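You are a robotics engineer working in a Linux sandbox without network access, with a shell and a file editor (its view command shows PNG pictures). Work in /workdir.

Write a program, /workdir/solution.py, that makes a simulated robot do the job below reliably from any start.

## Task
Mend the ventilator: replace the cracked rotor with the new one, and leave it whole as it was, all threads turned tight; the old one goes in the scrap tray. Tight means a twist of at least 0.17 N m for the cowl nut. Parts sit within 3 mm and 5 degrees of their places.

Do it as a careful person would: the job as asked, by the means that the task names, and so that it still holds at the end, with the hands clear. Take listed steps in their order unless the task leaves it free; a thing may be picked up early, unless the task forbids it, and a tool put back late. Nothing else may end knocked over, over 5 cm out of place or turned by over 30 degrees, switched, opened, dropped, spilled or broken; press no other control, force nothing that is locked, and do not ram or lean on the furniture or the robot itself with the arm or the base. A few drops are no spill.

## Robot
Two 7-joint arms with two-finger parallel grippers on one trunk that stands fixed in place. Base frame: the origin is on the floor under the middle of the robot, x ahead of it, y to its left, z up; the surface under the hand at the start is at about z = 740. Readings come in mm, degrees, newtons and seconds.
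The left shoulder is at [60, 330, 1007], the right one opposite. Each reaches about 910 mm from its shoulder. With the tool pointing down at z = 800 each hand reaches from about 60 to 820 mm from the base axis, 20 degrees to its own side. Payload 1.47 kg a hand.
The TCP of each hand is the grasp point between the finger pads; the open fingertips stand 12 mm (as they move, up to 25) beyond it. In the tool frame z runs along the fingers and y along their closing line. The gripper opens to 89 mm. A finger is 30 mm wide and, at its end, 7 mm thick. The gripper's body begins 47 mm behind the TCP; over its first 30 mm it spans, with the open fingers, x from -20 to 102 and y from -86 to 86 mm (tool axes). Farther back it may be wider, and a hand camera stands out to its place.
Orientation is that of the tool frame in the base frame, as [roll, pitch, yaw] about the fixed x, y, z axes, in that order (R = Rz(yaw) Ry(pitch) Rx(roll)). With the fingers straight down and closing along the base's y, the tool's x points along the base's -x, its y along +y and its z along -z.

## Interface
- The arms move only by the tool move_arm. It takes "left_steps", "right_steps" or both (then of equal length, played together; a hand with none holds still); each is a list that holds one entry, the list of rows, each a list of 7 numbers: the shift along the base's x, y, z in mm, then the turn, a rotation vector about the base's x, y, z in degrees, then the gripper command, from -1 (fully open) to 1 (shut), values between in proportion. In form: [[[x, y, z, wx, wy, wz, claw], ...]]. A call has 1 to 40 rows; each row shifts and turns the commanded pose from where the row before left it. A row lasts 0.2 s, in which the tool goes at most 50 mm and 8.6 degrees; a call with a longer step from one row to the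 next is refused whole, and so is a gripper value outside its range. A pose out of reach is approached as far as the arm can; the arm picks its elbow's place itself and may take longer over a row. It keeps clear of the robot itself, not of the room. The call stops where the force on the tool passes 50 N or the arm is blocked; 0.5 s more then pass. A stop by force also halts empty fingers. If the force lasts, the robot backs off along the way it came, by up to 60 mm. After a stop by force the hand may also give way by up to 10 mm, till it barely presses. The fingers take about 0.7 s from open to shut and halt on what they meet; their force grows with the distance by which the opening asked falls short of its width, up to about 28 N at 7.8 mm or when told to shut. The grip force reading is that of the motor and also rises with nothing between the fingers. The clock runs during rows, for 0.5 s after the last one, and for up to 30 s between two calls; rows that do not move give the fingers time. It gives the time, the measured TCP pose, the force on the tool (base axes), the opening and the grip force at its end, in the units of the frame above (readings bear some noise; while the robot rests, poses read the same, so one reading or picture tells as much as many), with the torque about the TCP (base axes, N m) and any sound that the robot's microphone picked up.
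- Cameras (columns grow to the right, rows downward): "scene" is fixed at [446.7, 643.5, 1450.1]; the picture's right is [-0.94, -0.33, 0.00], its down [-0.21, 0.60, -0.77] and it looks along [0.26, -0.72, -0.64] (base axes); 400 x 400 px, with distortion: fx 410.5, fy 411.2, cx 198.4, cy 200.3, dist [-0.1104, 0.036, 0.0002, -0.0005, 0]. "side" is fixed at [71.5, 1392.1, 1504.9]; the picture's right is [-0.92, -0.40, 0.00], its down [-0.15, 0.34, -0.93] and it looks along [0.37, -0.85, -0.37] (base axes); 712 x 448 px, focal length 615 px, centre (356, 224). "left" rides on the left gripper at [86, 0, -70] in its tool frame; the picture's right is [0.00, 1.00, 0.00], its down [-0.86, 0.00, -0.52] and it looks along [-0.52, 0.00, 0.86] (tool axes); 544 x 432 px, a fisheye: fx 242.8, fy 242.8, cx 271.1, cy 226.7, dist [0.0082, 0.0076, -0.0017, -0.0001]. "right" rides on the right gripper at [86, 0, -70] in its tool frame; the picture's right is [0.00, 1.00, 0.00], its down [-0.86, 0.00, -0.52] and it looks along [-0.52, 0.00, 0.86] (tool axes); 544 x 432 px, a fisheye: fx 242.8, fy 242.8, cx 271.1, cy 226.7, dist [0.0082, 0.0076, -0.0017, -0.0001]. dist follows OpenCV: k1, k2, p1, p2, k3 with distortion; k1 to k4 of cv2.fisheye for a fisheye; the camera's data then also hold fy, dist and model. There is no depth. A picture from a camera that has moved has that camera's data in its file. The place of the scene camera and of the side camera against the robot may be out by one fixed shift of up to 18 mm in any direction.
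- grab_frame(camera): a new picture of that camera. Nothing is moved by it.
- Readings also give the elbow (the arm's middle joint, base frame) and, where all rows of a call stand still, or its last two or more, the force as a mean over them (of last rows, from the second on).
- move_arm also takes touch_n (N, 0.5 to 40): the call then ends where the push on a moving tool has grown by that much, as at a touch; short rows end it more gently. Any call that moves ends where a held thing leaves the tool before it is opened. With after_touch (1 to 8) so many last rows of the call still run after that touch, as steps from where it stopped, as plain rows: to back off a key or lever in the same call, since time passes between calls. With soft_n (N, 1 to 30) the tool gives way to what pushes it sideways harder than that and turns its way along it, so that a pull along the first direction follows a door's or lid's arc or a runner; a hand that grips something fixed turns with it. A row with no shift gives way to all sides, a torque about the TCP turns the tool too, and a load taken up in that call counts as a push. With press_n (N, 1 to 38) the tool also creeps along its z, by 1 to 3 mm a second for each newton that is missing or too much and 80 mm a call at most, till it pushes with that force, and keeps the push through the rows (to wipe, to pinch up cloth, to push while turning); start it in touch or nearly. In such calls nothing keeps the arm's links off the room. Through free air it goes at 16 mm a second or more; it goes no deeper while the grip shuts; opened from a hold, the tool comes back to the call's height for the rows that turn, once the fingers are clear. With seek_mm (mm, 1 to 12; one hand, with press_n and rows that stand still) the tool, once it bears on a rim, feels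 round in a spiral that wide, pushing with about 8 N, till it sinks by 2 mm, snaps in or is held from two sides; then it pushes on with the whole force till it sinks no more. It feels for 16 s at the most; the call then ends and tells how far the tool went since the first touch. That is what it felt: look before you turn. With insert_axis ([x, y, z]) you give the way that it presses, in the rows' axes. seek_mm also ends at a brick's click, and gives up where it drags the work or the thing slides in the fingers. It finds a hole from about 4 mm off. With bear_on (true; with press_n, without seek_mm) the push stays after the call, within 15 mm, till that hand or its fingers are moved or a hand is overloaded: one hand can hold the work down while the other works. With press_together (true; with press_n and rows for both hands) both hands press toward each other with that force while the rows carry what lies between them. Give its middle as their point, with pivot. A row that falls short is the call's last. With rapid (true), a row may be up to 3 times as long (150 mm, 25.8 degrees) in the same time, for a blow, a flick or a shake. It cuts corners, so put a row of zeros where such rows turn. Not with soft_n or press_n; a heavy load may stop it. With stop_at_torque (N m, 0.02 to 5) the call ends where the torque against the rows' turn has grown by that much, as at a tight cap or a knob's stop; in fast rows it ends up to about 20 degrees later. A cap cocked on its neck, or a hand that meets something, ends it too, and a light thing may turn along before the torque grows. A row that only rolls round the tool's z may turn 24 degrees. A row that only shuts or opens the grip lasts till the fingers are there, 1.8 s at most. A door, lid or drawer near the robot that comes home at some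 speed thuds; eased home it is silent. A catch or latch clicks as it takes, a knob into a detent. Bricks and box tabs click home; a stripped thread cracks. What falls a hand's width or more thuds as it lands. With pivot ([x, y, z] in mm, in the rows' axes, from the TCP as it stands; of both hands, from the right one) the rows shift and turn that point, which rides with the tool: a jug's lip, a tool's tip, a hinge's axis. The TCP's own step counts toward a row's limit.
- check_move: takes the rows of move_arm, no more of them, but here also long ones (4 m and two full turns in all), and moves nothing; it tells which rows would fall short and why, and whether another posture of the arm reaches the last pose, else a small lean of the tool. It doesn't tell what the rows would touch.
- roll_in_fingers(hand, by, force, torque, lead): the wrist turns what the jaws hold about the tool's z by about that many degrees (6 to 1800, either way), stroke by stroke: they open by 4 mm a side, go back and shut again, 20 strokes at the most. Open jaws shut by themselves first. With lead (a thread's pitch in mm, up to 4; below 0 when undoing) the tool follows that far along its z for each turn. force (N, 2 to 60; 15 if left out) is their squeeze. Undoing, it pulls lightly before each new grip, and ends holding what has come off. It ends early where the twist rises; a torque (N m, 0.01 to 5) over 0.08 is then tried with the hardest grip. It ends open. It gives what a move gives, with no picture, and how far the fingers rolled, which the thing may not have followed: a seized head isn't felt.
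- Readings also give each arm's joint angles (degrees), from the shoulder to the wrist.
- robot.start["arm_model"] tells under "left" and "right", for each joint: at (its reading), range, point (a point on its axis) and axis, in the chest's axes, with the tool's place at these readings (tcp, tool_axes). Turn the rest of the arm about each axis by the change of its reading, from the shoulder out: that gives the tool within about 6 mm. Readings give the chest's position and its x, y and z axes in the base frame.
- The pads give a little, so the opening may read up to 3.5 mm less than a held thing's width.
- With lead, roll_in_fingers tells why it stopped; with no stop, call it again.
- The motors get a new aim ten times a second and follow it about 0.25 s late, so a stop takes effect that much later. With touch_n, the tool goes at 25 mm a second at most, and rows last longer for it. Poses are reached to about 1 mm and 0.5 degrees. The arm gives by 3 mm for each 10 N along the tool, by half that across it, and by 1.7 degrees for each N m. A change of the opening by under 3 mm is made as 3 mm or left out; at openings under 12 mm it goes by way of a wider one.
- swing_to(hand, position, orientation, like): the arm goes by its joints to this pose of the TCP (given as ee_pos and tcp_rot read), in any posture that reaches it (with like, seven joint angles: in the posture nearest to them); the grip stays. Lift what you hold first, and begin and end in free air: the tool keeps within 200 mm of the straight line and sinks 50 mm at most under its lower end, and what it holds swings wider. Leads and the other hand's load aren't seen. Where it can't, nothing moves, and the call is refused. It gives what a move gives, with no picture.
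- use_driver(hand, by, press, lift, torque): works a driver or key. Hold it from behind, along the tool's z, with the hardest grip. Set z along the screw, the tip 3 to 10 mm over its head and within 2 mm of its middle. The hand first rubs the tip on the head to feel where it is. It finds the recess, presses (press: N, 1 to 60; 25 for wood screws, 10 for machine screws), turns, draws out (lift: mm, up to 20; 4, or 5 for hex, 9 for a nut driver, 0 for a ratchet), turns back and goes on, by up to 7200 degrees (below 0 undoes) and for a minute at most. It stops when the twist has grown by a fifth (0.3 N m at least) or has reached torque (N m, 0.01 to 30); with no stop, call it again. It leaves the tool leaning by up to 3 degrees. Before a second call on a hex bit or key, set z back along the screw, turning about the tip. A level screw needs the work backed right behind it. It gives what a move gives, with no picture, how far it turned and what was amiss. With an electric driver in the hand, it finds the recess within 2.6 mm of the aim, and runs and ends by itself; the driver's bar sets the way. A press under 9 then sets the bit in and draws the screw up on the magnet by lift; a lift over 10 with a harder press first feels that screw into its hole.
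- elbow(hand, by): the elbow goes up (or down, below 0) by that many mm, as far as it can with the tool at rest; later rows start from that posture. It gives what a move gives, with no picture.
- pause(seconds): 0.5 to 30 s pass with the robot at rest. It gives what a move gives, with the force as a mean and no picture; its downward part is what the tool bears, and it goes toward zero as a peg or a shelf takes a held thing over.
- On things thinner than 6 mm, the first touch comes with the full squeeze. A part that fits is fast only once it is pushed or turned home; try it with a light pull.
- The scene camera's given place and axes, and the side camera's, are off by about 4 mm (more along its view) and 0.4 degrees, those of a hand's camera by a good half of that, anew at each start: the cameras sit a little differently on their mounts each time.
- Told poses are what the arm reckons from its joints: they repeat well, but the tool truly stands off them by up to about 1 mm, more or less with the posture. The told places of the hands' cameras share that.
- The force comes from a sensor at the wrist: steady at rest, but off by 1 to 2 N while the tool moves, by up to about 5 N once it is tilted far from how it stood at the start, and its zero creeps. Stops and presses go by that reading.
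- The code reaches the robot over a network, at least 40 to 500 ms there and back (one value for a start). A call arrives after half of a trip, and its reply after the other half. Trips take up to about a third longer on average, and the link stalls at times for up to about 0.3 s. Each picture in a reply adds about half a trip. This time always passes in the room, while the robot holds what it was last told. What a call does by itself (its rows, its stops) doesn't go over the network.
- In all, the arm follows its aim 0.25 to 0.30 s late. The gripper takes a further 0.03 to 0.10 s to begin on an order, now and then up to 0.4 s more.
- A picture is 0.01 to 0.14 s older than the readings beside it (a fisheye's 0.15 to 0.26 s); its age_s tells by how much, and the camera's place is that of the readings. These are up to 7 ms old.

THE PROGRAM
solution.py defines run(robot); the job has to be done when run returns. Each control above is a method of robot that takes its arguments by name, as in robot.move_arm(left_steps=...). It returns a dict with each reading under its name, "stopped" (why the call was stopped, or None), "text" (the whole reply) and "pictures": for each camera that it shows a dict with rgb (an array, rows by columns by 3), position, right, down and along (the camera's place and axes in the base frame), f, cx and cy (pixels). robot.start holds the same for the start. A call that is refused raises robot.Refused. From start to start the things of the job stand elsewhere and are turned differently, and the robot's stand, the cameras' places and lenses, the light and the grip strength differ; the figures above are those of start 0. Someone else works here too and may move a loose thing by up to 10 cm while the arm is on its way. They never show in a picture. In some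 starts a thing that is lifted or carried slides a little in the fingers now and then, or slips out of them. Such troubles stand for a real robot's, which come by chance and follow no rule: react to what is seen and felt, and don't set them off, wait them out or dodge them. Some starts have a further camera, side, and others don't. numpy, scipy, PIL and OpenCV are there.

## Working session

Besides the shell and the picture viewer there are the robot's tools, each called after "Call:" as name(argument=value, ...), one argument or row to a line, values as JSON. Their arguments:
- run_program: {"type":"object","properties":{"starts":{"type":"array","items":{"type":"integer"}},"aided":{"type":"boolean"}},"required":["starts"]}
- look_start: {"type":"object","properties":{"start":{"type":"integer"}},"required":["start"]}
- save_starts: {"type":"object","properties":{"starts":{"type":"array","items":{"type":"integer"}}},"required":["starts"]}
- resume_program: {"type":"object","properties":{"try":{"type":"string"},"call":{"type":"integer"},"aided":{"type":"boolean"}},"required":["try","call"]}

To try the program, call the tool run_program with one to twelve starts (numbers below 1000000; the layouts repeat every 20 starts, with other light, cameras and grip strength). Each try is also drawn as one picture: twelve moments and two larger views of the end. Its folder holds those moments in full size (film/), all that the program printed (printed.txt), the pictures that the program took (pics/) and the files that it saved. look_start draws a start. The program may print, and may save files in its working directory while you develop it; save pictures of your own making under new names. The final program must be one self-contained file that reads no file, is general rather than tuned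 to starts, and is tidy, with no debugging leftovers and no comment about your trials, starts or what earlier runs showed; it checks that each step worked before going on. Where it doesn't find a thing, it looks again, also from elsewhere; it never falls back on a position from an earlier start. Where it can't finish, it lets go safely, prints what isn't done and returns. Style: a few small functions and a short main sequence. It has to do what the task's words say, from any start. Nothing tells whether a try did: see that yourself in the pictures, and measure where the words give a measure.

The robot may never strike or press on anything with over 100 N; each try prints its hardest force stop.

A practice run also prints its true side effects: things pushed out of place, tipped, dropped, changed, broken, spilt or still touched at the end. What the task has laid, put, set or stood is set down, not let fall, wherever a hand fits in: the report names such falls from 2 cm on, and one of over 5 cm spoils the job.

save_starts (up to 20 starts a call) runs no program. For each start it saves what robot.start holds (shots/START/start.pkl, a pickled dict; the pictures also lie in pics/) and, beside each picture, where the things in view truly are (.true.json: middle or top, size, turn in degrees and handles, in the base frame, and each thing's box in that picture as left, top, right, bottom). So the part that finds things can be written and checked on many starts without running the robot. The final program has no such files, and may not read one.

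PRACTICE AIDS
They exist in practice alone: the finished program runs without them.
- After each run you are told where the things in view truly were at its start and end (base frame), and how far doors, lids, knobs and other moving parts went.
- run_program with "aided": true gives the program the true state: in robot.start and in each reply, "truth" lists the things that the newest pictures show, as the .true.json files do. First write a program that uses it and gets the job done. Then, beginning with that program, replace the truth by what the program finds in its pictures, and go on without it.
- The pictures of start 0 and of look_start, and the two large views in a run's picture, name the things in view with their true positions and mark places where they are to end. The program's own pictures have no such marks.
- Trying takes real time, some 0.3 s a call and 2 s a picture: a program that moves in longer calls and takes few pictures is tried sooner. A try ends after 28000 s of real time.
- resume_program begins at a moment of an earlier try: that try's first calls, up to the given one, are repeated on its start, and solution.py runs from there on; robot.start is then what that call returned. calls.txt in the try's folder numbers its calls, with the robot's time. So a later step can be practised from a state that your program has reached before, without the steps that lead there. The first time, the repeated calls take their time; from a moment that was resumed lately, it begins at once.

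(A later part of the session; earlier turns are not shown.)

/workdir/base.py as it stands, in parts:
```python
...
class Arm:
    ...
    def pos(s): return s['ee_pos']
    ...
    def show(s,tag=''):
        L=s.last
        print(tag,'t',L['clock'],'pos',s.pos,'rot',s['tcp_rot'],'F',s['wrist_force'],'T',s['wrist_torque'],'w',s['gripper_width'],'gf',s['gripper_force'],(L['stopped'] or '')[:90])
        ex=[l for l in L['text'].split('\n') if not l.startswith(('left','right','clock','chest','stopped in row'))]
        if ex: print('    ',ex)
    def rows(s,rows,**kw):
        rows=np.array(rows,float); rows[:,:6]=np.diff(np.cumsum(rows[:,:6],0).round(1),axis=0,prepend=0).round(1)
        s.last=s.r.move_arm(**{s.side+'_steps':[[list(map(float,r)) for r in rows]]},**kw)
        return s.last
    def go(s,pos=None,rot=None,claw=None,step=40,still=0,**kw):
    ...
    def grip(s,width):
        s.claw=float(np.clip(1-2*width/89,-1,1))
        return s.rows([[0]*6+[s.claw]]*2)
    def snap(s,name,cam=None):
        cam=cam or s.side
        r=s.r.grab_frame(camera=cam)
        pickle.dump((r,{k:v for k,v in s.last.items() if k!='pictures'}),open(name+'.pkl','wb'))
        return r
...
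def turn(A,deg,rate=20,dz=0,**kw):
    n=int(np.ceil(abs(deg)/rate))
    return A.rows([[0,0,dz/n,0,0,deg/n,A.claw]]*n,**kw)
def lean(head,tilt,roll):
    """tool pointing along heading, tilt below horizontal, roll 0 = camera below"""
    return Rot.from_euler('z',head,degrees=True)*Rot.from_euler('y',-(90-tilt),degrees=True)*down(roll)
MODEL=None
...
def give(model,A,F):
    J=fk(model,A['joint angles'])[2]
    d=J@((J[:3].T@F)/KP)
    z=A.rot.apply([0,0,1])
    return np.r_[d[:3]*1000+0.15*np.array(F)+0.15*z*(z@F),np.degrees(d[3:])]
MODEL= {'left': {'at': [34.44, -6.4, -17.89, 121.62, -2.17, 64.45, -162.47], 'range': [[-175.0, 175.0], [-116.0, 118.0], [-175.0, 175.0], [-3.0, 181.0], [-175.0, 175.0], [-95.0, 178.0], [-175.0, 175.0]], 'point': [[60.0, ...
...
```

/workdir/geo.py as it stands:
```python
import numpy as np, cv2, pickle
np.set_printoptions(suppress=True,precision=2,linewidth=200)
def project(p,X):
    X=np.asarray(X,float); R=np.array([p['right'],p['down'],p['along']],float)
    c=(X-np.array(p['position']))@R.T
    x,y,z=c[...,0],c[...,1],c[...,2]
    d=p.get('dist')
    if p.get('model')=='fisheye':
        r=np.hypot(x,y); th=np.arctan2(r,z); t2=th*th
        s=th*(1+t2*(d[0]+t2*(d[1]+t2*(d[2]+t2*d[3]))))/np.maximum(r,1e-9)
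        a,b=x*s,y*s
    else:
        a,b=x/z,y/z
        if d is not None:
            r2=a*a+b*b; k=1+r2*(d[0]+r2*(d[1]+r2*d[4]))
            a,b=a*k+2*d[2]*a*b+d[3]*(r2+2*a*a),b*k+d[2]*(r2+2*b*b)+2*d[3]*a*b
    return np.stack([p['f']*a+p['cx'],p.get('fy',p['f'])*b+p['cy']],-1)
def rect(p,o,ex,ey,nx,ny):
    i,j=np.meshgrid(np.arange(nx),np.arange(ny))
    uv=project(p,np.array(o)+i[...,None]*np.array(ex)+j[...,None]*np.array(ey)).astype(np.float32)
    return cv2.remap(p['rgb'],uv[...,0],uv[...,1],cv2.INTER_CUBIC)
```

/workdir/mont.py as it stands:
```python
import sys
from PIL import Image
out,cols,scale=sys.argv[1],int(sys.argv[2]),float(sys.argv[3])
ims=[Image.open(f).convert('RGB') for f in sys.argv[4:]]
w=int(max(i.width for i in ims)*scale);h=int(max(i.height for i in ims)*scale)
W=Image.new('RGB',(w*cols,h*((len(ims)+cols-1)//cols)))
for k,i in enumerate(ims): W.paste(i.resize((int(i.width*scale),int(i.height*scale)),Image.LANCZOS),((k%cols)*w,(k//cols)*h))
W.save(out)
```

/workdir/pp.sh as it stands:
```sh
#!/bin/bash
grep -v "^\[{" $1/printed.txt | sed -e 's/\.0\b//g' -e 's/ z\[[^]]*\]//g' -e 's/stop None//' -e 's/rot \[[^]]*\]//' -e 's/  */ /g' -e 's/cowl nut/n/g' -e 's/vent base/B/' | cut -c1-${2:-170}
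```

View /workdir/runs/018_start0/film.png

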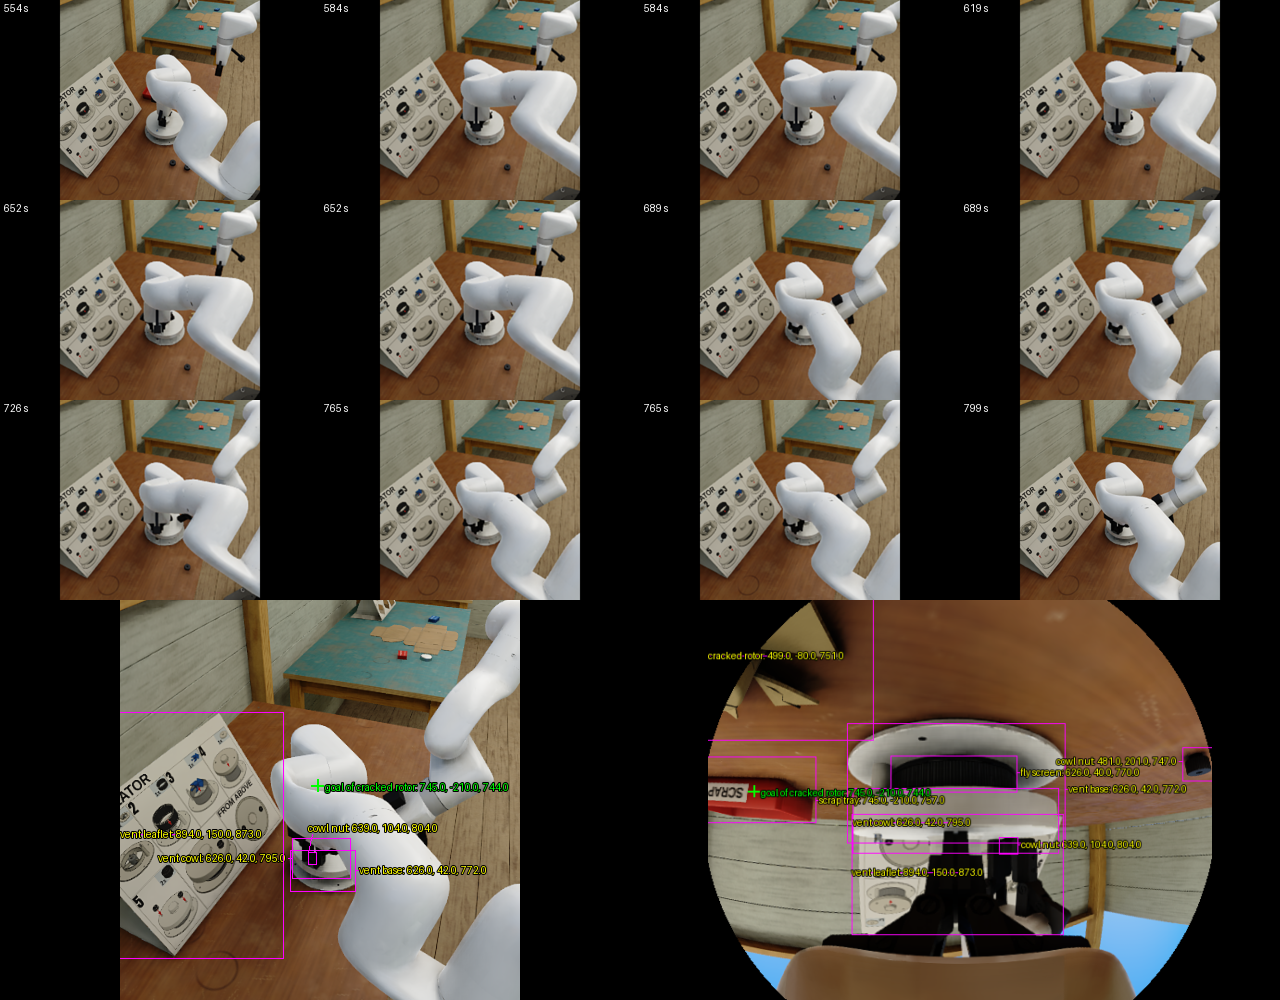

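```bash
cd /workdir && head -14 runs/018_start0/printed.txt | cut -c1-220; sed -n 352,380p runs/018_start0/calls.txt | tr '\n' ';'; ls runs/018_start0/film
```

```text
touch t 670.4 pos [552.4  16.1 822.1] rot [-179.8   50.  -160. ] F [ 1.2 -0.6  1.8] T [0.05 0.24 0.09] w 0.0 gf 22.2 stopped in row 14 (right hand): the force on the tool changed by as much as was asked; the
[552.53  15.62 823.24]
press t 672.9 pos [552.3  15.9 821.3] rot [-179.8   50.2 -159.9] F [ 0.3 -0.7 15.7] T [0.04 0.2  0.05] w 0.0 gf 22.2 
turn t 689.4 pos [637.6 103.8 825. ] rot [-179.7    0.2  170.2] F [-1.7 -2.   1.9] T [ 0.05 -0.03  0.26] w 23.9 gf 28.2 
        vent base [625.0, 41.0, 771.0] y-102 t0 f740.0; cowl nut [638.0, 104.0, 807.0] y-68 t0 f799.0
turn t 704.7 pos [637.3 104.7 823.4] rot [-179.9    0.   169.9] F [-4.   0.2  3. ] T [0.02 0.01 0.02] w 23.7 gf 27.9 
        vent base [625.0, 42.0, 771.0] y-102 t0 f740.0; cowl nut [638.0, 105.0, 806.0] y-2 t0 f798.0
turn t 719.5 pos [637.8 104.9 823.1] rot [179.9   0.3 170.5] F [-0.1  0.7  2.5] T [0.08 0.   0.23] w 23.9 gf 28.0 
        vent base [625.0, 42.0, 771.0] y-102 t0 f740.0; cowl nut [638.0, 105.0, 805.0] y114 t0 f798.0
turn t 734.0 pos [637.7 105.1 822.5] rot [-179.8    0.2  169.9] F [-1.2  1.2  2.8] T [-0.02  0.03  0.02] w 23.7 gf 28.0 
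        vent base [625.0, 42.0, 771.0] y-102 t0 f740.0; cowl nut [638.0, 105.0, 804.0] y178 t0 f797.0
 t 741.6 pos [638.2 104.2 823.5] rot [179.9   0.1  49.8] F [ 0.3  0.4 -0.1] T [-0.03  0.03 -0.02] w 23.7 gf 27.7 
slow t 744.2 pos [638.3 104.5 823.4] rot [-180.     0.1    7.1] F [-0.6  2.5  0. ] T [0.   0.03 0.02] w 23.7 gf 28.1 
        vent base [626.0, 42.0, 771.0] y-102 t0 f740.0; cowl nut [639.0, 105.0, 804.0] y135 t0 f797.0
352 660.3 s move_arm;353 663.7 s move_arm;354 666.9 s move_arm;355 670.4 s move_arm;356 672.9 s move_arm;357 674.2 s move_arm;358 675.2 s move_arm;359 676.5 s move_arm;360 680.0 s move_arm;361 681.4 s move_arm;362 689.4 s move_arm;363 690.8 s move_arm;364 695.3 s move_arm;365 696.6 s move_arm;366 704.7 s move_arm;367 706.5 s move_arm;368 710.1 s move_arm;369 711.5 s move_arm;370 719.5 s move_arm;371 720.9 s move_arm;372 724.5 s move_arm;373 725.9 s move_arm;374 734.0 s move_arm;375 735.4 s move_arm;376 738.4 s move_arm;377 740.2 s move_arm;378 741.6 s move_arm;379 742.8 s move_arm;380 744.2 s move_arm;00_554s.png
01_584s.png
02_584s.png
03_619s.png
04_652s.png
05_652s.png
06_689s.png
07_689s.png
08_726s.png
09_765s.png
10_765s.png
11_799s.png
```

```bash
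cd /workdir && cat base.py > solution.py && cat >> solution.py <<'EOF'
def run(robot):
    L=Arm(robot,'left'); R=Arm(robot,'right')
    def sh():
        r=L.last
        print(L.pos,L['tcp_rot'][2],'F',L['wrist_force'],'T',L['wrist_torque'][2],'w',L['gripper_width'],'RF',r['right_wrist_force'][2],'|','; '.join(f"{t['name'][-4:]} {t.get('centre')} y{t['yaw']:.0f} t{t.get('tilt')} {t['foot_top_z']}" for t in r['truth'] if t['name'] in ('cowl nut','vent cowl') and t['centre'][2]>760), r['stopped'] or '', 'heard' in r['text'] or '')
    for k in range(15):
        turn(L,-20,rate=8.4,dz=0); sh()
    L.grip(36); turn(L,300,rate=23); L.grip(0)
    for k in range(5):
        turn(L,-20,rate=8.4,dz=0); sh()
EOF
```

```text
(no output)
```

Call:
resume_program(
  try="018_start0",
  call=361,
  aided=true,
)

```text
start 0: the program ran to its end; ended at 718 s after 23 calls; force stops 0; side effects: rv cowl is still touched; rv nut is still touched; picture: runs/019_start0/film.png
truly, at the start (base frame, mm): vent base middle [623.0, 43.0, 771.0], turned -109.0 degrees; fly screen middle [623.0, 43.0, 768.0], turned -109.0 degrees; vent cowl middle [623.0, 43.0, 795.0], turned -109.0 degrees; rotor middle [576.0, -215.0, 751.0], turned 24.0 degrees; cowl nut middle [644.0, 104.0, 803.0], turned -109.0 degrees; cowl nut middle [602.0, -18.0, 803.0], turned -109.0 degrees; scrap top [745.0, -210.0, 744.0], turned -90.0 degrees; scrap tray middle [745.0, -210.0, 757.0], turned -90.0 degrees; vent leaflet middle [894.0, 150.0, 873.0], turned -96.0 degrees
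truly, at the end (base frame, mm): vent base middle [623.0, 42.0, 772.0], turned -101.0 degrees; fly screen middle [623.0, 41.0, 769.0], turned -101.0 degrees; vent cowl middle [623.0, 41.0, 797.0], turned -102.0 degrees; cowl nut middle [481.0, 201.0, 747.0], turned -167.0 degrees; cowl nut middle [635.0, 105.0, 807.0], turned -105.0 degrees; cracked rotor middle [499.0, -80.0, 751.0], turned 26.0 degrees; scrap top [745.0, -210.0, 744.0], turned -90.0 degrees; vent leaflet middle [894.0, 150.0, 873.0], turned -96.0 degrees; scrap tray middle [745.0, -210.0, 757.0], turned -90.0 degrees
 RF 15.4 | cowl [626.0, 41.0, 797.0] y-102 t3 [772.0, 821.0];  nut [639.0, 104.0, 807.0] y-68 t0 [799.0, 814.0]  
[638.5 104.4 825.1] -29.6 F [-0.2 -1.   0.1] T 0.36 w 23.7 RF 15.0 | cowl [626.0, 41.0, 797.0] y-103 t3 [772.0, 821.0];  nut [639.0, 104.0, 807.0] y-69 t0 [799.0, 814.0]  
[638.1 105.  825.3] -49.5 F [ 0.6  0.5 -0.1] T 0.18 w 23.2 RF 15.0 | cowl [626.0, 40.0, 797.0] y-103 t3 [772.0, 821.0];  nut [640.0, 104.0, 807.0] y-67 t0 [799.0, 814.0]  
[639.2 106.5 825.2] -69.3 F [3.1 1.8 0.2] T 0.28 w 23.9 RF 15.7 | cowl [626.0, 39.0, 797.0] y-104 t3 [772.0, 821.0];  nut [641.0, 102.0, 807.0] y-69 t0 [799.0, 814.0]  
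[641.4 107.8 825.3] -89.0 F [5.7 2.5 0. ] T 0.43 w 23.2 RF 15.7 | cowl [626.0, 38.0, 797.0] y-105 t3 [772.0, 821.0];  nut [642.0, 101.0, 807.0] y-70 t0 [799.0, 814.0]  
[640.4 106.1 825.4] -109.7 F [4.2 2.1 0. ] T 0.18 w 23.2 RF 16.6 | cowl [625.0, 39.0, 797.0] y-104 t3 [772.0, 821.0];  nut [639.0, 102.0, 807.0] y-68 t0 [799.0, 814.0]  
[640.1 105.4 825.3] -129.8 F [ 4.5  0.1 -0.1] T 0.24 w 23.9 RF 16.8 | cowl [624.0, 40.0, 797.0] y-103 t3 [772.0, 821.0];  nut [638.0, 103.0, 807.0] y-68 t0 [799.0, 814.0]  
[638.9 104.3 825.3] -149.6 F [ 1.9 -0.8  0.1] T 0.36 w 23.7 RF 16.8 | cowl [624.0, 40.0, 797.0] y-103 t3 [772.0, 821.0];  nut [637.0, 104.0, 807.0] y-68 t0 [799.0, 814.0]  
[637.9 103.7 825.1] -169.8 F [ 0.8 -1.9  0. ] T 0.2 w 23.2 RF 16.6 | cowl [624.0, 40.0, 797.0] y-103 t3 [772.0, 821.0];  nut [637.0, 104.0, 807.0] y-67 t0 [799.0, 814.0]  
[637.9 103.5 825.1] 170.5 F [ 0.2 -2.5  0. ] T 0.24 w 23.9 RF 16.4 | cowl [624.0, 40.0, 797.0] y-103 t3 [772.0, 821.0];  nut [637.0, 104.0, 807.0] y-68 t0 [799.0, 814.0]  
[638.9 105.6 825.4] 90.6 F [1.9 1.8 0.2] T 0.36 w 23.7 RF 16.1 | cowl [625.0, 40.0, 797.0] y-103 t3 [772.0, 821.0];  nut [639.0, 103.0, 807.0] y-69 t0 [799.0, 814.0]  
[639.3 104.6 825.4] 70.5 F [4.7 1.  0.1] T 0.19 w 23.2 RF 16.4 | cowl [625.0, 40.0, 797.0] y-103 t3 [772.0, 821.0];  nut [639.0, 103.0, 807.0] y-68 t0 [799.0, 814.0]  
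[641.  106.3 825.3] 50.9 F [ 6.7  1.  -0.2] T 0.32 w 23.9 RF 16.5 | cowl [624.0, 40.0, 797.0] y-103 t3 [772.0, 821.0];  nut [638.0, 103.0, 807.0] y-68 t0 [799.0, 814.0]  
[639.7 105.9 825.5] 30.3 F [4.5 3.3 0.1] T 0.03 w 23.9 RF 16.6 | cowl [624.0, 41.0, 797.0] y-102 t3 [772.0, 821.0];  nut [636.0, 104.0, 807.0] y-86 t0 [799.0, 814.0]  
[639.6 105.1 825.2] 10.4 F [4.4 1.9 0. ] T 0.04 w 23.7 RF 17.0 | cowl [623.0, 41.0, 797.0] y-102 t3 [772.0, 821.0];  nut [635.0, 105.0, 807.0] y-105 t0 [799.0, 814.0]
```

```bash
cd /workdir && cat base.py > solution.py && cat >> solution.py <<'EOF'
def run(robot):
    L=Arm(robot,'left'); R=Arm(robot,'right')
    def sh():
        r=L.last
        print(L.pos,L['tcp_rot'][2],'F',L['wrist_force'],'T',L['wrist_torque'][2],'w',L['gripper_width'],'RF',r['right_wrist_force'][2],'|','; '.join(f"{t['name'][-4:]} {t.get('centre')} y{t['yaw']:.0f} t{t.get('tilt')} {t['foot_top_z']}" for t in r['truth'] if t['name'] in ('cowl nut','vent cowl') and t['centre'][2]>760), (r['stopped'] or '')[:150], 'heard' in r['text'] or '')
    c=np.array([625,42.,746]); head=10; u=np.array([np.cos(np.radians(head)),np.sin(np.radians(head)),0])
    rot=lean(head,45,-90); low=rot.apply([0,7,24.5]); low2=rot.apply([0,-7,24.5]); low=low if low[2]<low2[2] else low2
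    p=c-u*84-low
    R.go(p-u*60+[0,0,80],rot,claw=1); R.show('above'); R.snap('a','side'); R.go(p+[0,0,6],step=10,touch_n=3); R.show('near'); R.go(p-[0,0,5],step=1,touch_n=2); R.show('touch'); print(p)
    d=give(MODEL['right'],R,np.array([0,0,-3.])); R.rows([[*d,1]]*5+[[0,0,0,0,0,0,1]]*2); R.show('press'); R.snap('b'); R.snap('c','scene'); L.snap('d')
    L.grip(36); L.go(L.pos+[0,0,-1])
    for k in range(4):
        L.grip(36); turn(L,300,rate=23); L.grip(0); turn(L,-300,rate=20,dz=-.8); sh()
    L.grip(36); turn(L,240,rate=23); L.go([*L.pos[:2],823.5]); L.grip(0); L.show()
    turn(L,-150,rate=4,stop_at_torque=.08); sh()
    for k in range(16):
        turn(L,-1.5,rate=1); sh()
    L.grip(36); L.grip(0)
    for k in range(12):
        turn(L,1.5,rate=1); sh()
EOF
```

```text
(no output)
```

Call:
resume_program(
  try="017_start0",
  call=352,
  aided=true,
)

```text
start 0: the program ran to its end; ended at 767 s after 61 calls; force stops 0; side effects: rv base is still touched; rv nut is still touched; picture: runs/020_start0/film.png
truly, at the start (base frame, mm): vent base middle [623.0, 43.0, 771.0], turned -109.0 degrees; fly screen middle [623.0, 43.0, 768.0], turned -109.0 degrees; vent cowl middle [623.0, 43.0, 795.0], turned -109.0 degrees; rotor middle [576.0, -215.0, 751.0], turned 24.0 degrees; cowl nut middle [644.0, 104.0, 803.0], turned -109.0 degrees; cowl nut middle [602.0, -18.0, 803.0], turned -109.0 degrees; scrap top [745.0, -210.0, 744.0], turned -90.0 degrees; scrap tray middle [745.0, -210.0, 757.0], turned -90.0 degrees; vent leaflet middle [894.0, 150.0, 873.0], turned -96.0 degrees
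truly, at the end (base frame, mm): vent base middle [621.0, 44.0, 771.0], turned -106.0 degrees; fly screen middle [620.0, 43.0, 768.0], turned -106.0 degrees; vent cowl middle [622.0, 44.0, 795.0], turned -106.0 degrees; cowl nut middle [481.0, 201.0, 747.0], turned -167.0 degrees; cowl nut middle [638.0, 105.0, 803.0], turned -174.0 degrees; cracked rotor middle [499.0, -80.0, 751.0], turned 26.0 degrees; scrap top [745.0, -210.0, 744.0], turned -90.0 degrees; vent leaflet middle [894.0, 150.0, 873.0], turned -96.0 degrees; scrap tray middle [745.0, -210.0, 757.0], turned -90.0 degrees
, 44.0, 795.0] y-109 t0 [776.0, 814.0];  nut [639.0, 105.0, 803.0] y176 t0 [796.0, 811.0]  
[639.  105.  823.1] -28.9 F [ 2.8 -0.3  0.1] T 0.21 w 23.7 RF 2.3 | cowl [619.0, 44.0, 795.0] y-109 t0 [776.0, 814.0];  nut [639.0, 105.0, 803.0] y175 t0 [796.0, 811.0]  
[639.  105.  823.1] -30.4 F [ 2.9 -0.7  0. ] T 0.26 w 23.7 RF 2.4 | cowl [619.0, 44.0, 795.0] y-109 t0 [776.0, 814.0];  nut [639.0, 105.0, 803.0] y173 t0 [796.0, 811.0]  
[638.  105.3 822.9] -29.8 F [ 0.5  1.7 -0.2] T -0.05 w 23.7 RF 2.3 | cowl [619.0, 44.0, 795.0] y-108 t0 [776.0, 814.0];  nut [638.0, 105.0, 803.0] y174 t0 [796.0, 811.0]  
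[638.1 105.2 822.9] -28.5 F [-1.7  0.4 -0.2] T -0.18 w 23.7 RF 2.6 | cowl [619.0, 44.0, 795.0] y-108 t0 [776.0, 814.0];  nut [638.0, 105.0, 803.0] y175 t0 [796.0, 811.0]  
[638.1 105.5 822.8] -26.9 F [-0.8  0.1  0.1] T -0.2 w 23.7 RF 2.8 | cowl [619.0, 44.0, 795.0] y-108 t0 [776.0, 814.0];  nut [638.0, 105.0, 803.0] y175 t0 [796.0, 811.0]  
[638.1 105.5 822.7] -25.4 F [-1.8  1.8  0.4] T -0.2 w 23.7 RF 2.8 | cowl [619.0, 44.0, 795.0] y-108 t0 [776.0, 814.0];  nut [638.0, 106.0, 803.0] y175 t0 [796.0, 811.0]  
[638.2 105.4 822.7] -24.2 F [-0.4  0.7 -0.1] T -0.21 w 23.7 RF 2.8 | cowl [619.0, 44.0, 795.0] y-108 t0 [776.0, 814.0];  nut [638.0, 105.0, 803.0] y176 t0 [796.0, 811.0]  
[638.1 105.4 822.7] -22.6 F [-0.3  0.5  0. ] T -0.14 w 23.7 RF 2.9 | cowl [619.0, 44.0, 795.0] y-108 t0 [776.0, 814.0];  nut [638.0, 105.0, 803.0] y178 t0 [796.0, 811.0]  
[637.9 105.5 822.7] -20.9 F [-0.4  0.3  0.1] T -0.2 w 23.7 RF 2.7 | cowl [619.0, 44.0, 795.0] y-108 t0 [776.0, 814.0];  nut [638.0, 106.0, 803.0] y179 t0 [796.0, 811.0]  
[638.  105.5 822.7] -19.6 F [-0.3  0.5  0.2] T -0.19 w 23.7 RF 2.9 | cowl [619.0, 44.0, 795.0] y-108 t0 [776.0, 814.0];  nut [638.0, 105.0, 803.0] y-179 t0 [796.0, 811.0]  
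[638.5 105.1 822.6] -17.9 F [-1.7  0.8  0. ] T -0.13 w 23.7 RF 1.8 | cowl [620.0, 44.0, 795.0] y-108 t0 [776.0, 814.0];  nut [639.0, 105.0, 803.0] y-178 t0 [796.0, 811.0]  
[638.2 105.4 822.5] -16.5 F [-0.8  1.   0.6] T -0.14 w 23.7 RF 1.5 | cowl [621.0, 44.0, 795.0] y-107 t0 [776.0, 814.0];  nut [638.0, 105.0, 803.0] y-177 t0 [796.0, 811.0]  
[638.1 105.6 822.5] -15.0 F [-1.   0.9  0.1] T -0.11 w 23.7 RF 1.6 | cowl [621.0, 44.0, 795.0] y-106 t0 [776.0, 814.0];  nut [638.0, 106.0, 803.0] y-175 t0 [796.0, 811.0]  
[638.1 105.2 822.5] -13.5 F [-1.2  0.6 -0.1] T -0.07 w 23.7 RF 1.6 | cowl [622.0, 44.0, 795.0] y-106 t0 [776.0, 814.0];  nut [638.0, 105.0, 803.0] y-174 t0 [796.0, 811.0]
```

```bash
cd /workdir && ./pp.sh runs/020_start0 230
```

```text
above t 664.2 pos [470.5 14.7 848.9] F [ 0.3 -0.3 0.9] T [0.04 0.13 0.01] w 0 gf 22.5 
near t 669.4 pos [526.7 24.2 777.9] F [ 0.5 -0.4 1. ] T [0.04 0.23 0.03] w 0 gf 22 stopped in row 10 (right hand): the force on the tool changed by as much as was asked; the
touch t 673.2 pos [530.1 25.6 766.7] F [ 0.6 -0.4 1.4] T [0.04 0.16 0.03] w 0 gf 22.2 stopped in row 15 (right hand): the force on the tool changed by as much as was asked; the
[530.09 25.26 768.27]
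press t 675.4 pos [529.7 25.4 766.4] F [ 0.2 -1.6 14.6] T [0.04 0.06 0.04] w 0 gf 22 
[637.8 105.4 824.3] 169.9 F [-2.7 -0.1 -0.1] T 0 w 23.7 RF 14.4 | cowl [627, 42, 795] y-101 t0 [776, 814]; nut [638, 105, 806] y75 t0 [799, 814] 
[638.8 105.4 823.6] 170.1 F [-1. 2.4 0. ] T -0.04 w 23.7 RF 14.3 | cowl [627, 43, 795] y-101 t0 [776, 814]; nut [638, 105, 805] y134 t0 [798, 813] 
[638.6 105.5 822.6] 170.1 F [-0.8 2.6 0. ] T -0.01 w 23.7 RF 14.1 | cowl [627, 43, 795] y-101 t0 [776, 814]; nut [638, 106, 804] y-166 t0 [797, 812] 
[638.7 105.4 822.2] 169.8 F [2.3 0.6 0.1] T 0.01 w 23.7 RF 14.7 | cowl [627, 43, 795] y-101 t0 [776, 814]; nut [638, 106, 804] y-107 t0 [796, 811] 
 t 726.4 pos [638.1 105.2 823.2] F [0.2 0. 0. ] T [-0.01 0.01 0. ] w 23.7 gf 28.2 
[638.2 105.1 823. ] -7.2 F [-1.1 1. 0. ] T -0.1 w 23.7 RF 1.4 | cowl [627, 42, 795] y-101 t0 [776, 814]; nut [639, 105, 803] y-164 t0 [796, 811] stopped in row 17 (left hand): the torque grew by the amount asked; the commanded pos
[638.5 105.1 823. ] -8.5 F [0.1 0.1 0. ] T 0.06 w 23.7 RF 1.4 | cowl [627, 42, 795] y-101 t0 [776, 814]; nut [639, 105, 803] y-165 t0 [796, 811] 
[638.8 105.3 823. ] -9.9 F [-0.2 0.7 0.5] T 0 w 23.7 RF 1.5 | cowl [627, 43, 795] y-102 t0 [776, 814]; nut [639, 105, 803] y-167 t0 [796, 811] 
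[638.7 105.5 823. ] -11.5 F [0.3 0.6 0.4] T 0.07 w 23.7 RF 1.6 | cowl [627, 43, 795] y-102 t0 [776, 814]; nut [639, 106, 803] y-168 t0 [796, 811] 
[637.9 105. 823.2] -13 F [ 0.8 -0.1 0.1] T 0.14 w 23.7 RF 1.9 | cowl [625, 43, 795] y-103 t0 [776, 814]; nut [638, 105, 803] y-170 t0 [796, 811] 
[638.3 105.1 823.2] -14.4 F [ 0.9 -0.1 0.1] T 0.11 w 23.7 RF 1.8 | cowl [625, 43, 795] y-104 t0 [776, 814]; nut [639, 105, 803] y-171 t0 [796, 811] 
[638.7 105.3 823.1] -16 F [ 0.8 0.1 -0.2] T 0.13 w 23.7 RF 1.9 | cowl [624, 43, 795] y-105 t0 [776, 814]; nut [639, 106, 803] y-173 t0 [796, 811] 
[638.8 105.4 823.1] -17.5 F [0.4 0.8 0.5] T 0.04 w 23.7 RF 1.6 | cowl [623, 44, 795] y-105 t0 [776, 814]; nut [639, 106, 803] y-174 t0 [796, 811] 
[638.7 105.4 823.1] -18.7 F [ 0.9 0. -0.1] T 0.1 w 23.7 RF 1.6 | cowl [622, 44, 795] y-106 t0 [776, 814]; nut [639, 106, 803] y-175 t0 [796, 811] 
[638.9 105.5 823.1] -20.6 F [ 1.1 -0.2 0.1] T 0.15 w 23.7 RF 1.8 | cowl [622, 44, 795] y-107 t0 [776, 814]; nut [639, 106, 803] y-177 t0 [796, 811] 
[638.4 105.4 823. ] -22 F [-0.7 0.2 0.1] T 0.08 w 23.7 RF 1.7 | cowl [620, 45, 795] y-108 t0 [776, 814]; nut [639, 106, 803] y-179 t0 [796, 811] 
[639. 105.3 823.1] -23.5 F [0.6 0. 0.1] T 0.07 w 23.7 RF 2.1 | cowl [619, 45, 795] y-109 t0 [776, 814]; nut [639, 105, 803] y180 t0 [796, 811] 
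[638.7 105.3 823.1] -24.9 F [ 2.7 -0.5 0. ] T 0.17 w 23.7 RF 1.9 | cowl [619, 45, 795] y-109 t0 [776, 814]; nut [639, 105, 803] y179 t0 [796, 811] 
[638.9 105. 823.1] -26.5 F [ 1.3 -0.5 0. ] T 0.23 w 23.7 RF 2.1 | cowl [619, 44, 795] y-109 t0 [776, 814]; nut [639, 105, 803] y177 t0 [796, 811] 
[639. 105. 823.1] -27.6 F [ 2.9 -0.4 -0.1] T 0.24 w 23.7 RF 2.3 | cowl [619, 44, 795] y-109 t0 [776, 814]; nut [639, 105, 803] y176 t0 [796, 811] 
[639. 105. 823.1] -28.9 F [ 2.8 -0.3 0.1] T 0.21 w 23.7 RF 2.3 | cowl [619, 44, 795] y-109 t0 [776, 814]; nut [639, 105, 803] y175 t0 [796, 811] 
[639. 105. 823.1] -30.4 F [ 2.9 -0.7 0. ] T 0.26 w 23.7 RF 2.4 | cowl [619, 44, 795] y-109 t0 [776, 814]; nut [639, 105, 803] y173 t0 [796, 811] 
[638. 105.3 822.9] -29.8 F [ 0.5 1.7 -0.2] T -0.05 w 23.7 RF 2.3 | cowl [619, 44, 795] y-108 t0 [776, 814]; nut [638, 105, 803] y174 t0 [796, 811] 
[638.1 105.2 822.9] -28.5 F [-1.7 0.4 -0.2] T -0.18 w 23.7 RF 2.6 | cowl [619, 44, 795] y-108 t0 [776, 814]; nut [638, 105, 803] y175 t0 [796, 811] 
[638.1 105.5 822.8] -26.9 F [-0.8 0.1 0.1] T -0.2 w 23.7 RF 2.8 | cowl [619, 44, 795] y-108 t0 [776, 814]; nut [638, 105, 803] y175 t0 [796, 811] 
[638.1 105.5 822.7] -25.4 F [-1.8 1.8 0.4] T -0.2 w 23.7 RF 2.8 | cowl [619, 44, 795] y-108 t0 [776, 814]; nut [638, 106, 803] y175 t0 [796, 811] 
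[638.2 105.4 822.7] -24.2 F [-0.4 0.7 -0.1] T -0.21 w 23.7 RF 2.8 | cowl [619, 44, 795] y-108 t0 [776, 814]; nut [638, 105, 803] y176 t0 [796, 811] 
[638.1 105.4 822.7] -22.6 F [-0.3 0.5 0. ] T -0.14 w 23.7 RF 2.9 | cowl [619, 44, 795] y-108 t0 [776, 814]; nut [638, 105, 803] y178 t0 [796, 811] 
[637.9 105.5 822.7] -20.9 F [-0.4 0.3 0.1] T -0.2 w 23.7 RF 2.7 | cowl [619, 44, 795] y-108 t0 [776, 814]; nut [638, 106, 803] y179 t0 [796, 811] 
[638. 105.5 822.7] -19.6 F [-0.3 0.5 0.2] T -0.19 w 23.7 RF 2.9 | cowl [619, 44, 795] y-108 t0 [776, 814]; nut [638, 105, 803] y-179 t0 [796, 811] 
[638.5 105.1 822.6] -17.9 F [-1.7 0.8 0. ] T -0.13 w 23.7 RF 1.8 | cowl [620, 44, 795] y-108 t0 [776, 814]; nut [639, 105, 803] y-178 t0 [796, 811] 
[638.2 105.4 822.5] -16.5 F [-0.8 1. 0.6] T -0.14 w 23.7 RF 1.5 | cowl [621, 44, 795] y-107 t0 [776, 814]; nut [638, 105, 803] y-177 t0 [796, 811] 
[638.1 105.6 822.5] -15 F [-1. 0.9 0.1] T -0.11 w 23.7 RF 1.6 | cowl [621, 44, 795] y-106 t0 [776, 814]; nut [638, 106, 803] y-175 t0 [796, 811] 
[638.1 105.2 822.5] -13.5 F [-1.2 0.6 -0.1] T -0.07 w 23.7 RF 1.6 | cowl [622, 44, 795] y-106 t0 [776, 814]; nut [638, 105, 803] y-174 t0 [796, 811] 
```

```bash
cd /workdir && ls runs/020_start0/pics && python3 mont.py my/m.png 2 1.3 runs/020_start0/pics/*.png
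```

```text
413_side.json
413_side.png
417_right.json
417_right.png
418_scene.json
418_scene.png
419_left.json
419_left.png
```

View /workdir/my/m.png

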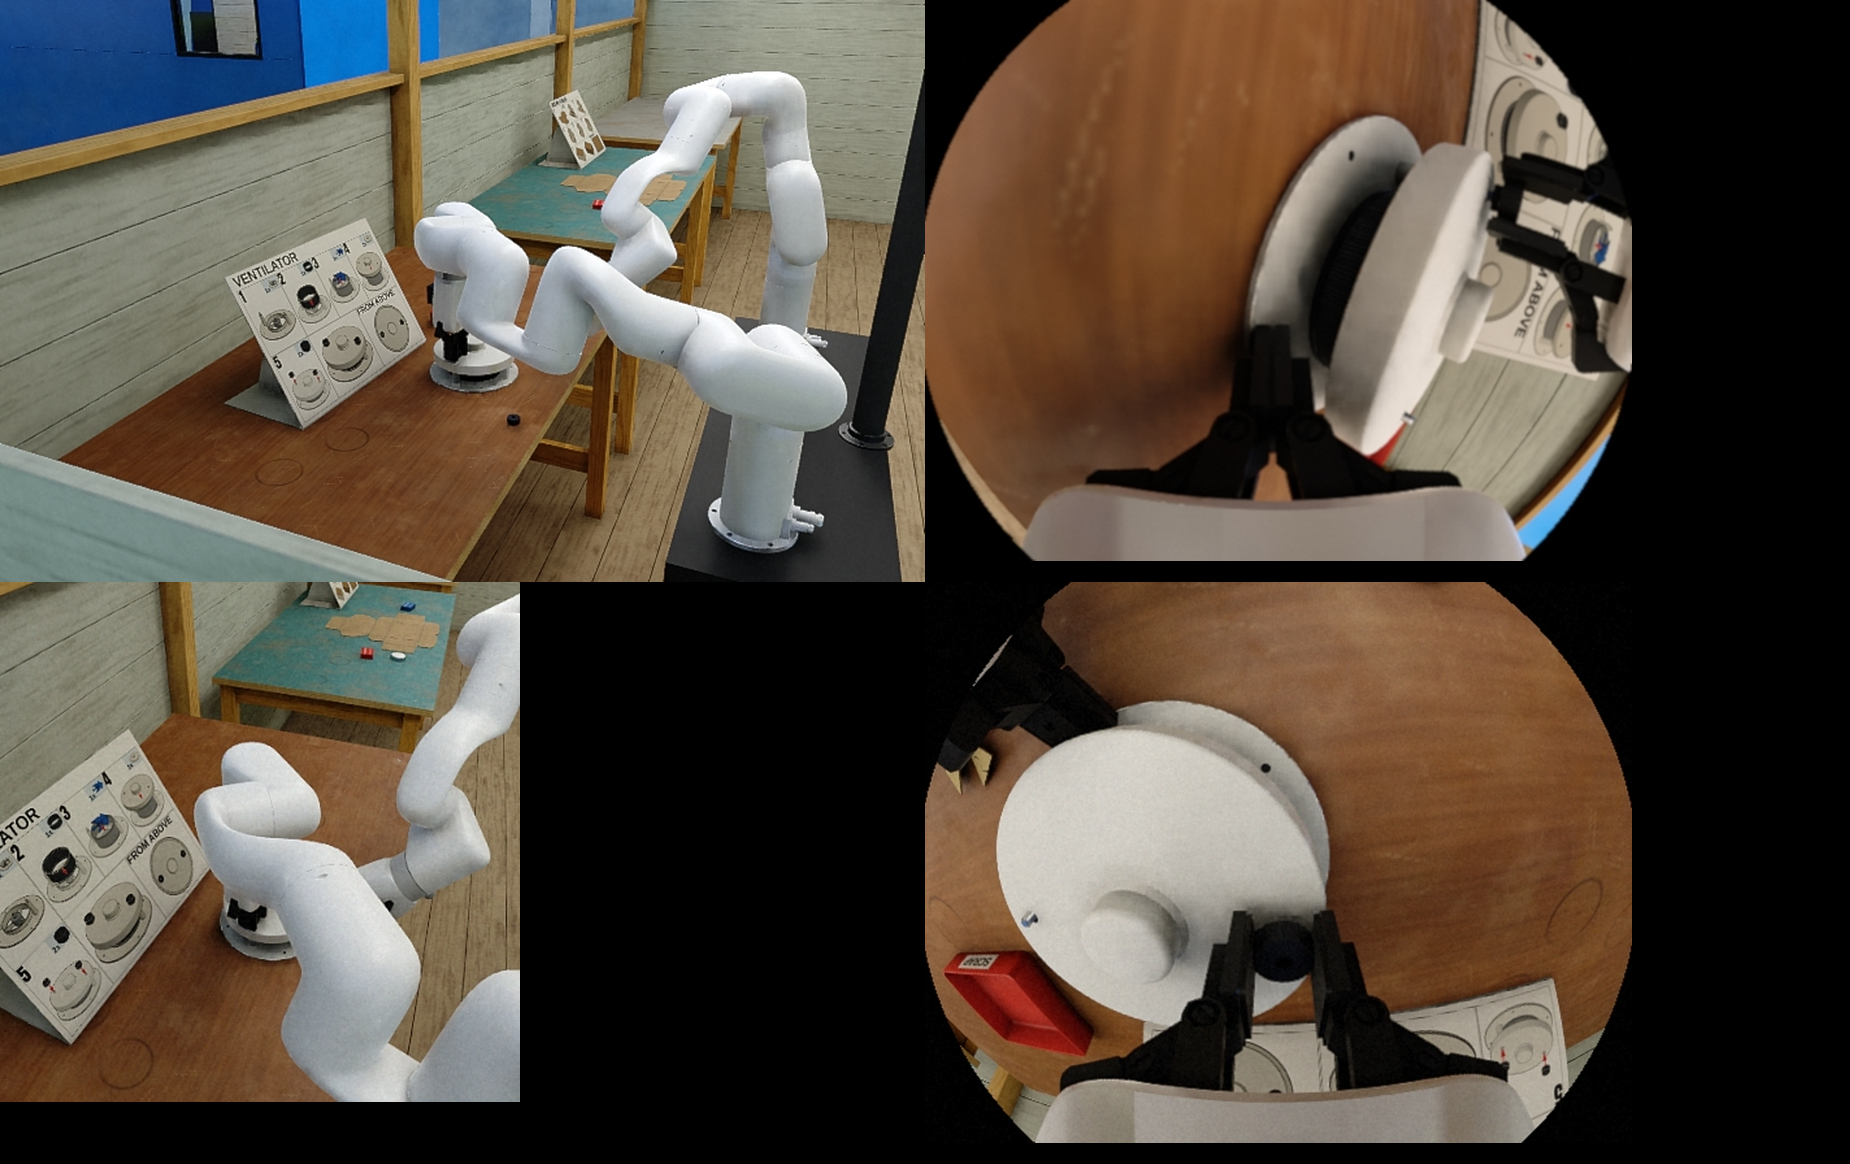

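```bash
cd /workdir && cat > t.py <<'EOF'
from geo import *
from scipy.spatial.transform import Rotation as Rot
r,l=pickle.load(open('runs/020_start0/b.pkl','rb')); p=r['pictures']['right']
R=Rot.from_euler('xyz',l['right_tcp_rot'],degrees=True).as_matrix(); t=np.array(l['right_ee_pos'])
s=1/6
im=rect(p,t+R@[15,-75,35],R[:,1]*s,-R[:,2]*s,900,560)
im=(255*(im/255.)**0.5).astype(np.uint8)
for y in range(-70,71,10): cv2.line(im,(int((y+75)/s),0),(int((y+75)/s),560),(0,255,0),1); cv2.putText(im,str(y),(int((y+75)/s)+2,12),0,.4,(255,0,0))
for z in range(30,-55,-10): cv2.line(im,(0,int((35-z)/s)),(900,int((35-z)/s)),(0,255,0),1); cv2.putText(im,str(z),(2,int((35-z)/s)-2),0,.4,(255,0,0))
cv2.imwrite('my/m.png',im[...,::-1])
EOF
python3 t.py
```

```text
(no output)
```

View /workdir/my/m.png

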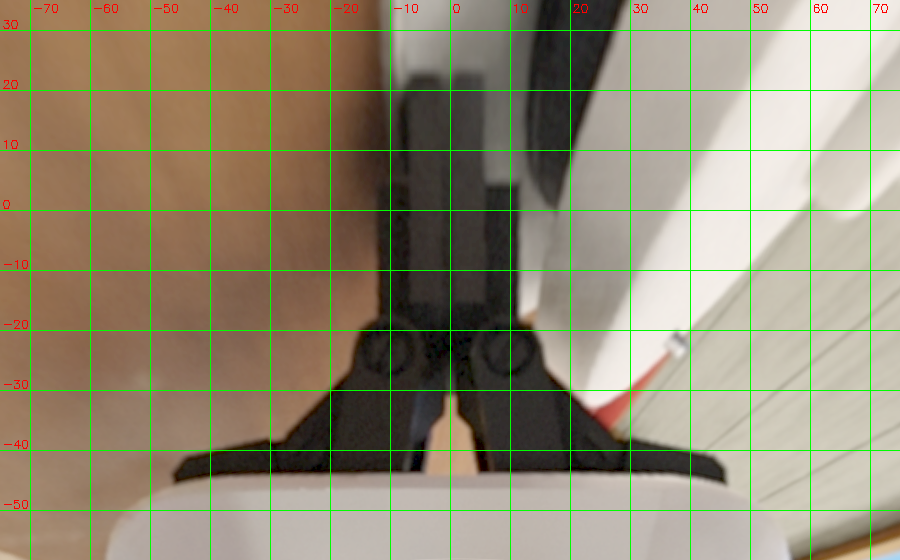

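```bash
cd /workdir && tail -18 runs/020_start0/calls.txt | tr '\n' ';'; echo; sed -n '/^def run/,$p' runs/016_start0/solution.py; tail -70 runs/016_start0/calls.txt | tr '\n' ';' | sed 's/ s move_arm//g'; ./pp.sh runs/016_start0 150 | head -40
cat base.py > solution.py && cat >> solution.py <<'EOF'
def run(robot):
    L=Arm(robot,'left'); R=Arm(robot,'right')
    def sh():
        r=L.last
        print(L['tcp_rot'][2],'F',L['wrist_force'],'T',L['wrist_torque'][2],'w',L['gripper_width'],'RF',r['right_wrist_force'][2],'|','; '.join(f"{t['name'][-4:]} {t.get('centre')[:2]} y{t['yaw']:.0f}" for t in r['truth'] if t['name'] in ('cowl nut','vent cowl') and t['centre'][2]>760), (r['stopped'] or '')[:150], [l for l in r['text'].split('\n') if 'heard' in l] or '')
    d=give(MODEL['right'],R,np.array([0,0,-3.])); R.rows([[*d,1]]*5+[[0,0,0,0,0,0,1]]*2); R.show('press')
    for k in range(22):
        turn(L,-3,rate=1.5); sh()
    turn(L,-90,rate=20); sh()
    print(L.last['text'])
EOF
```

```text
396 746.0 s move_arm;397 747.2 s move_arm;398 748.4 s move_arm;399 749.6 s move_arm;400 751.0 s move_arm;401 752.5 s move_arm;402 753.8 s move_arm;403 754.9 s move_arm;404 756.1 s move_arm;405 757.4 s move_arm;406 758.6 s move_arm;407 759.8 s move_arm;408 761.0 s move_arm;409 762.4 s move_arm;410 763.6 s move_arm;411 764.9 s move_arm;412 766.1 s move_arm;413 767.3 s move_arm;
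def run(robot):
    L=Arm(robot,'left'); R=Arm(robot,'right')
    R.go([390,-300,1000]); R.last=robot.elbow(hand='right',by=200); R.go([560,-150,880]); R.show('swing'); print(R['joint angles'])
    c=np.array([627,41])
    R.go([c[0],c[1],850]); print(R['joint angles']); exact(R,[c[0],c[1],828]); R.show(); tr(R.snap('i'),'rotor','vent base')
    for dx in (4,3,2,1.2,0):
        exact(R,[c[0]+dx,c[1],822])
        R.go([*R.pos[:2],800],step=.5,touch_n=2); R.show('touch %.1f'%dx);  tr(R.last,'rotor','vent base')
        if dx: R.go([*R.pos[:2],822],step=2)
    d=give(MODEL['right'],R,np.array([0,0,-1.]))
    for k in range(10):
        R.rows([[*d,1]]*3+[[0,0,0,0,0,0,1]]*2); R.show('push');  tr(R.last,'rotor','vent base')
    R.rows([[*-d,1]]*30); R.show(); R.grip(36); R.go(R.pos+[0,0,60]); tr(R.snap('j'),'rotor','vent base','fly screen'); R.go([450,-300,900])
    L.go([621,329,860],down(0),claw=1-2*60/89); r=L.snap('k'); L.go([621,329,787],step=10); L.grip(0); L.go(L.pos+[0,0,85],step=10)
    b=things(r,'vent base')[0]['centre']
    L.go([b[0],b[1],870],step=20); exact(L,[b[0],b[1],842]); tr(L.snap('l'),'vent cowl','vent base')
    for dx in (4,3,2,1.2,0):
        exact(L,[b[0]+dx,b[1],838])
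        L.go([*L.pos[:2],818],step=.5,touch_n=2); L.show('touch %.1f'%dx);  tr(L.snap('m%d'%dx),'vent cowl','vent base')
        if dx: L.go([*L.pos[:2],838],step=2)
    L.grip(60); L.go(L.pos+[0,0,50]); tr(L.snap('n'))
228 440.8;229 441.8;230 446.9;231 448.7;232 449.7;233 450.6;234 451.7;235 452.7;236 457.7;237 459.5;238 461.3;239 463.1;240 465.0;241 466.8;242 468.6;243 470.5;244 472.3;245 474.1;246 475.9;247 482.7;248 484.1;249 485.4;250 485.7 s grab_frame;251 489.4;252 492.7;253 492.9 s grab_frame;254 495.4;255 497.4;256 500.0;257 503.9;258 505.4;259 506.4;260 507.4;261 508.3;262 508.6 s grab_frame;263 509.6;264 510.8;265 511.8;266 512.7;267 515.8;268 516.0 s grab_frame;269 517.4;270 518.4;271 519.5;272 522.3;273 522.6 s grab_frame;274 523.9;275 524.9;276 526.0;277 527.0;278 528.1;279 531.1;280 531.3 s grab_frame;281 532.7;282 533.7;283 534.8;284 535.7;285 536.7;286 539.5;287 539.9 s grab_frame;288 541.1;289 542.2;290 543.2;291 544.1;292 545.2;293 552.6;294 552.8 s grab_frame;295 554.3;296 555.5;297 555.8 s grab_frame;swing t 401.2 pos [ 560.5 -151. 880.7] F [ 0.5 0.7 -0.5] T [-0.12 0.07 -0.01] w 23.2 gf 27.8 
[ 29.9 17. -11.1 110.4 4.3 52.7 -163.5]
[ 35.8 48.7 -4.3 64.7 3.6 66.4 -148.8]
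 t 408.5 pos [626.4 40.8 827.9] F [ 0.9 0.6 -0.5] T [-0.09 0.12 -0.01] w 23.2 gf 27.5 
 B [627, 41, 771] y-101 t0; rotor [626, 40, 801] y115 t0
touch 4 t 417.7 pos [631.6 41.2 813.9] F [1.2 0.9 0.3] T [-0.12 0.12 -0.01] w 23.2 gf 28.3 stopped in row 20 (right hand): the force on the tool chang
 B [627, 41, 771] y-101 t0; rotor [631, 40, 787] y115 t0
touch 3 t 428.6 pos [629.7 41.4 813.9] F [1. 0.6 0.1] T [-0.07 0.11 -0.01] w 23.2 gf 27.8 stopped in row 22 (right hand): the force on the tool change
 B [627, 41, 771] y-101 t0; rotor [630, 40, 787] y115 t0
touch 2 t 439 pos [629.5 41.3 813.9] F [0.7 1.2 0.2] T [-0.15 0.05 -0.01] w 23.2 gf 28.1 stopped in row 20 (right hand): the force on the tool changed
 B [627, 41, 771] y-101 t0; rotor [630, 40, 787] y115 t0
touch 1.2 t 446.9 pos [628.1 40.9 813.2] F [ 0.5 0.9 -0.2] T [-0.13 0.1 -0.01] w 23.2 gf 28 stopped in row 21 (right hand): the force on the tool chan
 B [627, 41, 771] y-101 t0; rotor [628, 40, 786] y115 t0
touch 0 t 457.7 pos [627.1 40.8 813.1] F [ 0.4 0.2 -0.2] T [-0.04 0.04 -0.01] w 23.2 gf 27.4 stopped in row 21 (right hand): the force on the tool cha
 B [627, 41, 771] y-101 t0; rotor [627, 40, 786] y115 t0
push t 459.5 pos [626.6 40.8 810.5] F [0.9 0.7 0.1] T [-0.1 0.09 -0.01] w 23.2 gf 28.1 
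 B [626, 41, 771] y-101 t0; rotor [626, 40, 784] y115 t0
push t 461.3 pos [625.8 40.2 808.2] F [1.2 0.7 0.2] T [-0.07 0.02 -0.02] w 23.2 gf 27.6 
 B [625, 40, 771] y-101 t0; rotor [626, 39, 781] y115 t0
push t 463.1 pos [625. 40.2 805.6] F [0.3 1. 0.1] T [-0.15 0.01 -0.01] w 23.2 gf 27.8 
 B [624, 40, 771] y-101 t0; rotor [625, 39, 779] y115 t0
push t 465 pos [625. 40.3 805.1] F [0.9 0.9 3. ] T [-0.12 -0.01 -0.01] w 23.2 gf 27.6 
 B [624, 40, 771] y-101 t0; rotor [625, 39, 778] y115 t0
push t 466.8 pos [625. 40.6 805.1] F [0.4 0.4 5.7] T [-0.11 -0.02 -0.02] w 23.2 gf 28.1 
 B [624, 40, 771] y-101 t0; rotor [625, 39, 778] y115 t0
push t 468.6 pos [624.7 40.6 804.9] F [0.5 1. 7.7] T [ 0. -0.02 -0.01] w 23.2 gf 28 
 B [624, 40, 771] y-101 t0; rotor [625, 39, 778] y115 t0
push t 470.5 pos [624.7 40.6 804.9] F [ 0.7 0.8 11. ] T [-0.03 0.05 -0.01] w 23.2 gf 27.8 
 B [624, 40, 771] y-101 t0; rotor [625, 39, 778] y115 t0
push t 472.3 pos [624.9 40.8 804.8] F [ 0. 0.3 13.5] T [-0.05 0.09 -0.01] w 23.2 gf 27.8 
 B [624, 40, 771] y-101 t0; rotor [625, 40, 778] y115 t0
push t 474.1 pos [625. 40.9 804.8] F [ 0.1 0.1 15.8] T [-0.08 0.11 -0.01] w 23.2 gf 27.5 
 B [624, 40, 771] y-101 t0; rotor [625, 40, 778] y115 t0
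push t 475.9 pos [625.2 41. 804.6] F [-0.4 -0.2 18.9] T [-0.15 0.07 -0.01] w 23.2 gf 27.9 
 B [624, 40, 771] y-101 t0; rotor [625, 40, 778] y115 t1
 t 482.7 pos [626.7 41.3 812.7] F [ 0.8 0.7 -0.2] T [-0.11 0.09 -0.02] w 23.2 gf 28 
 B [626, 41, 771] y-101 t0; fly screen [624, 42, 768] y-101 t0; rotor [627, 40, 778] y115 t0
 B [626, 41, 771] y-101 t0; vent cowl [626, 41, 813] y-101 t0
touch 4 t 515.8 pos [629.9 40.3 834.6] F [-0.2 0.4 0.2] T [-0.11 0. -0.01] w 40.7 gf 28.1 stopped in row 12 (left hand): the force on the tool changed
 B [626, 41, 771] y-101 t0; vent cowl [630, 40, 806] y-101 t0
```

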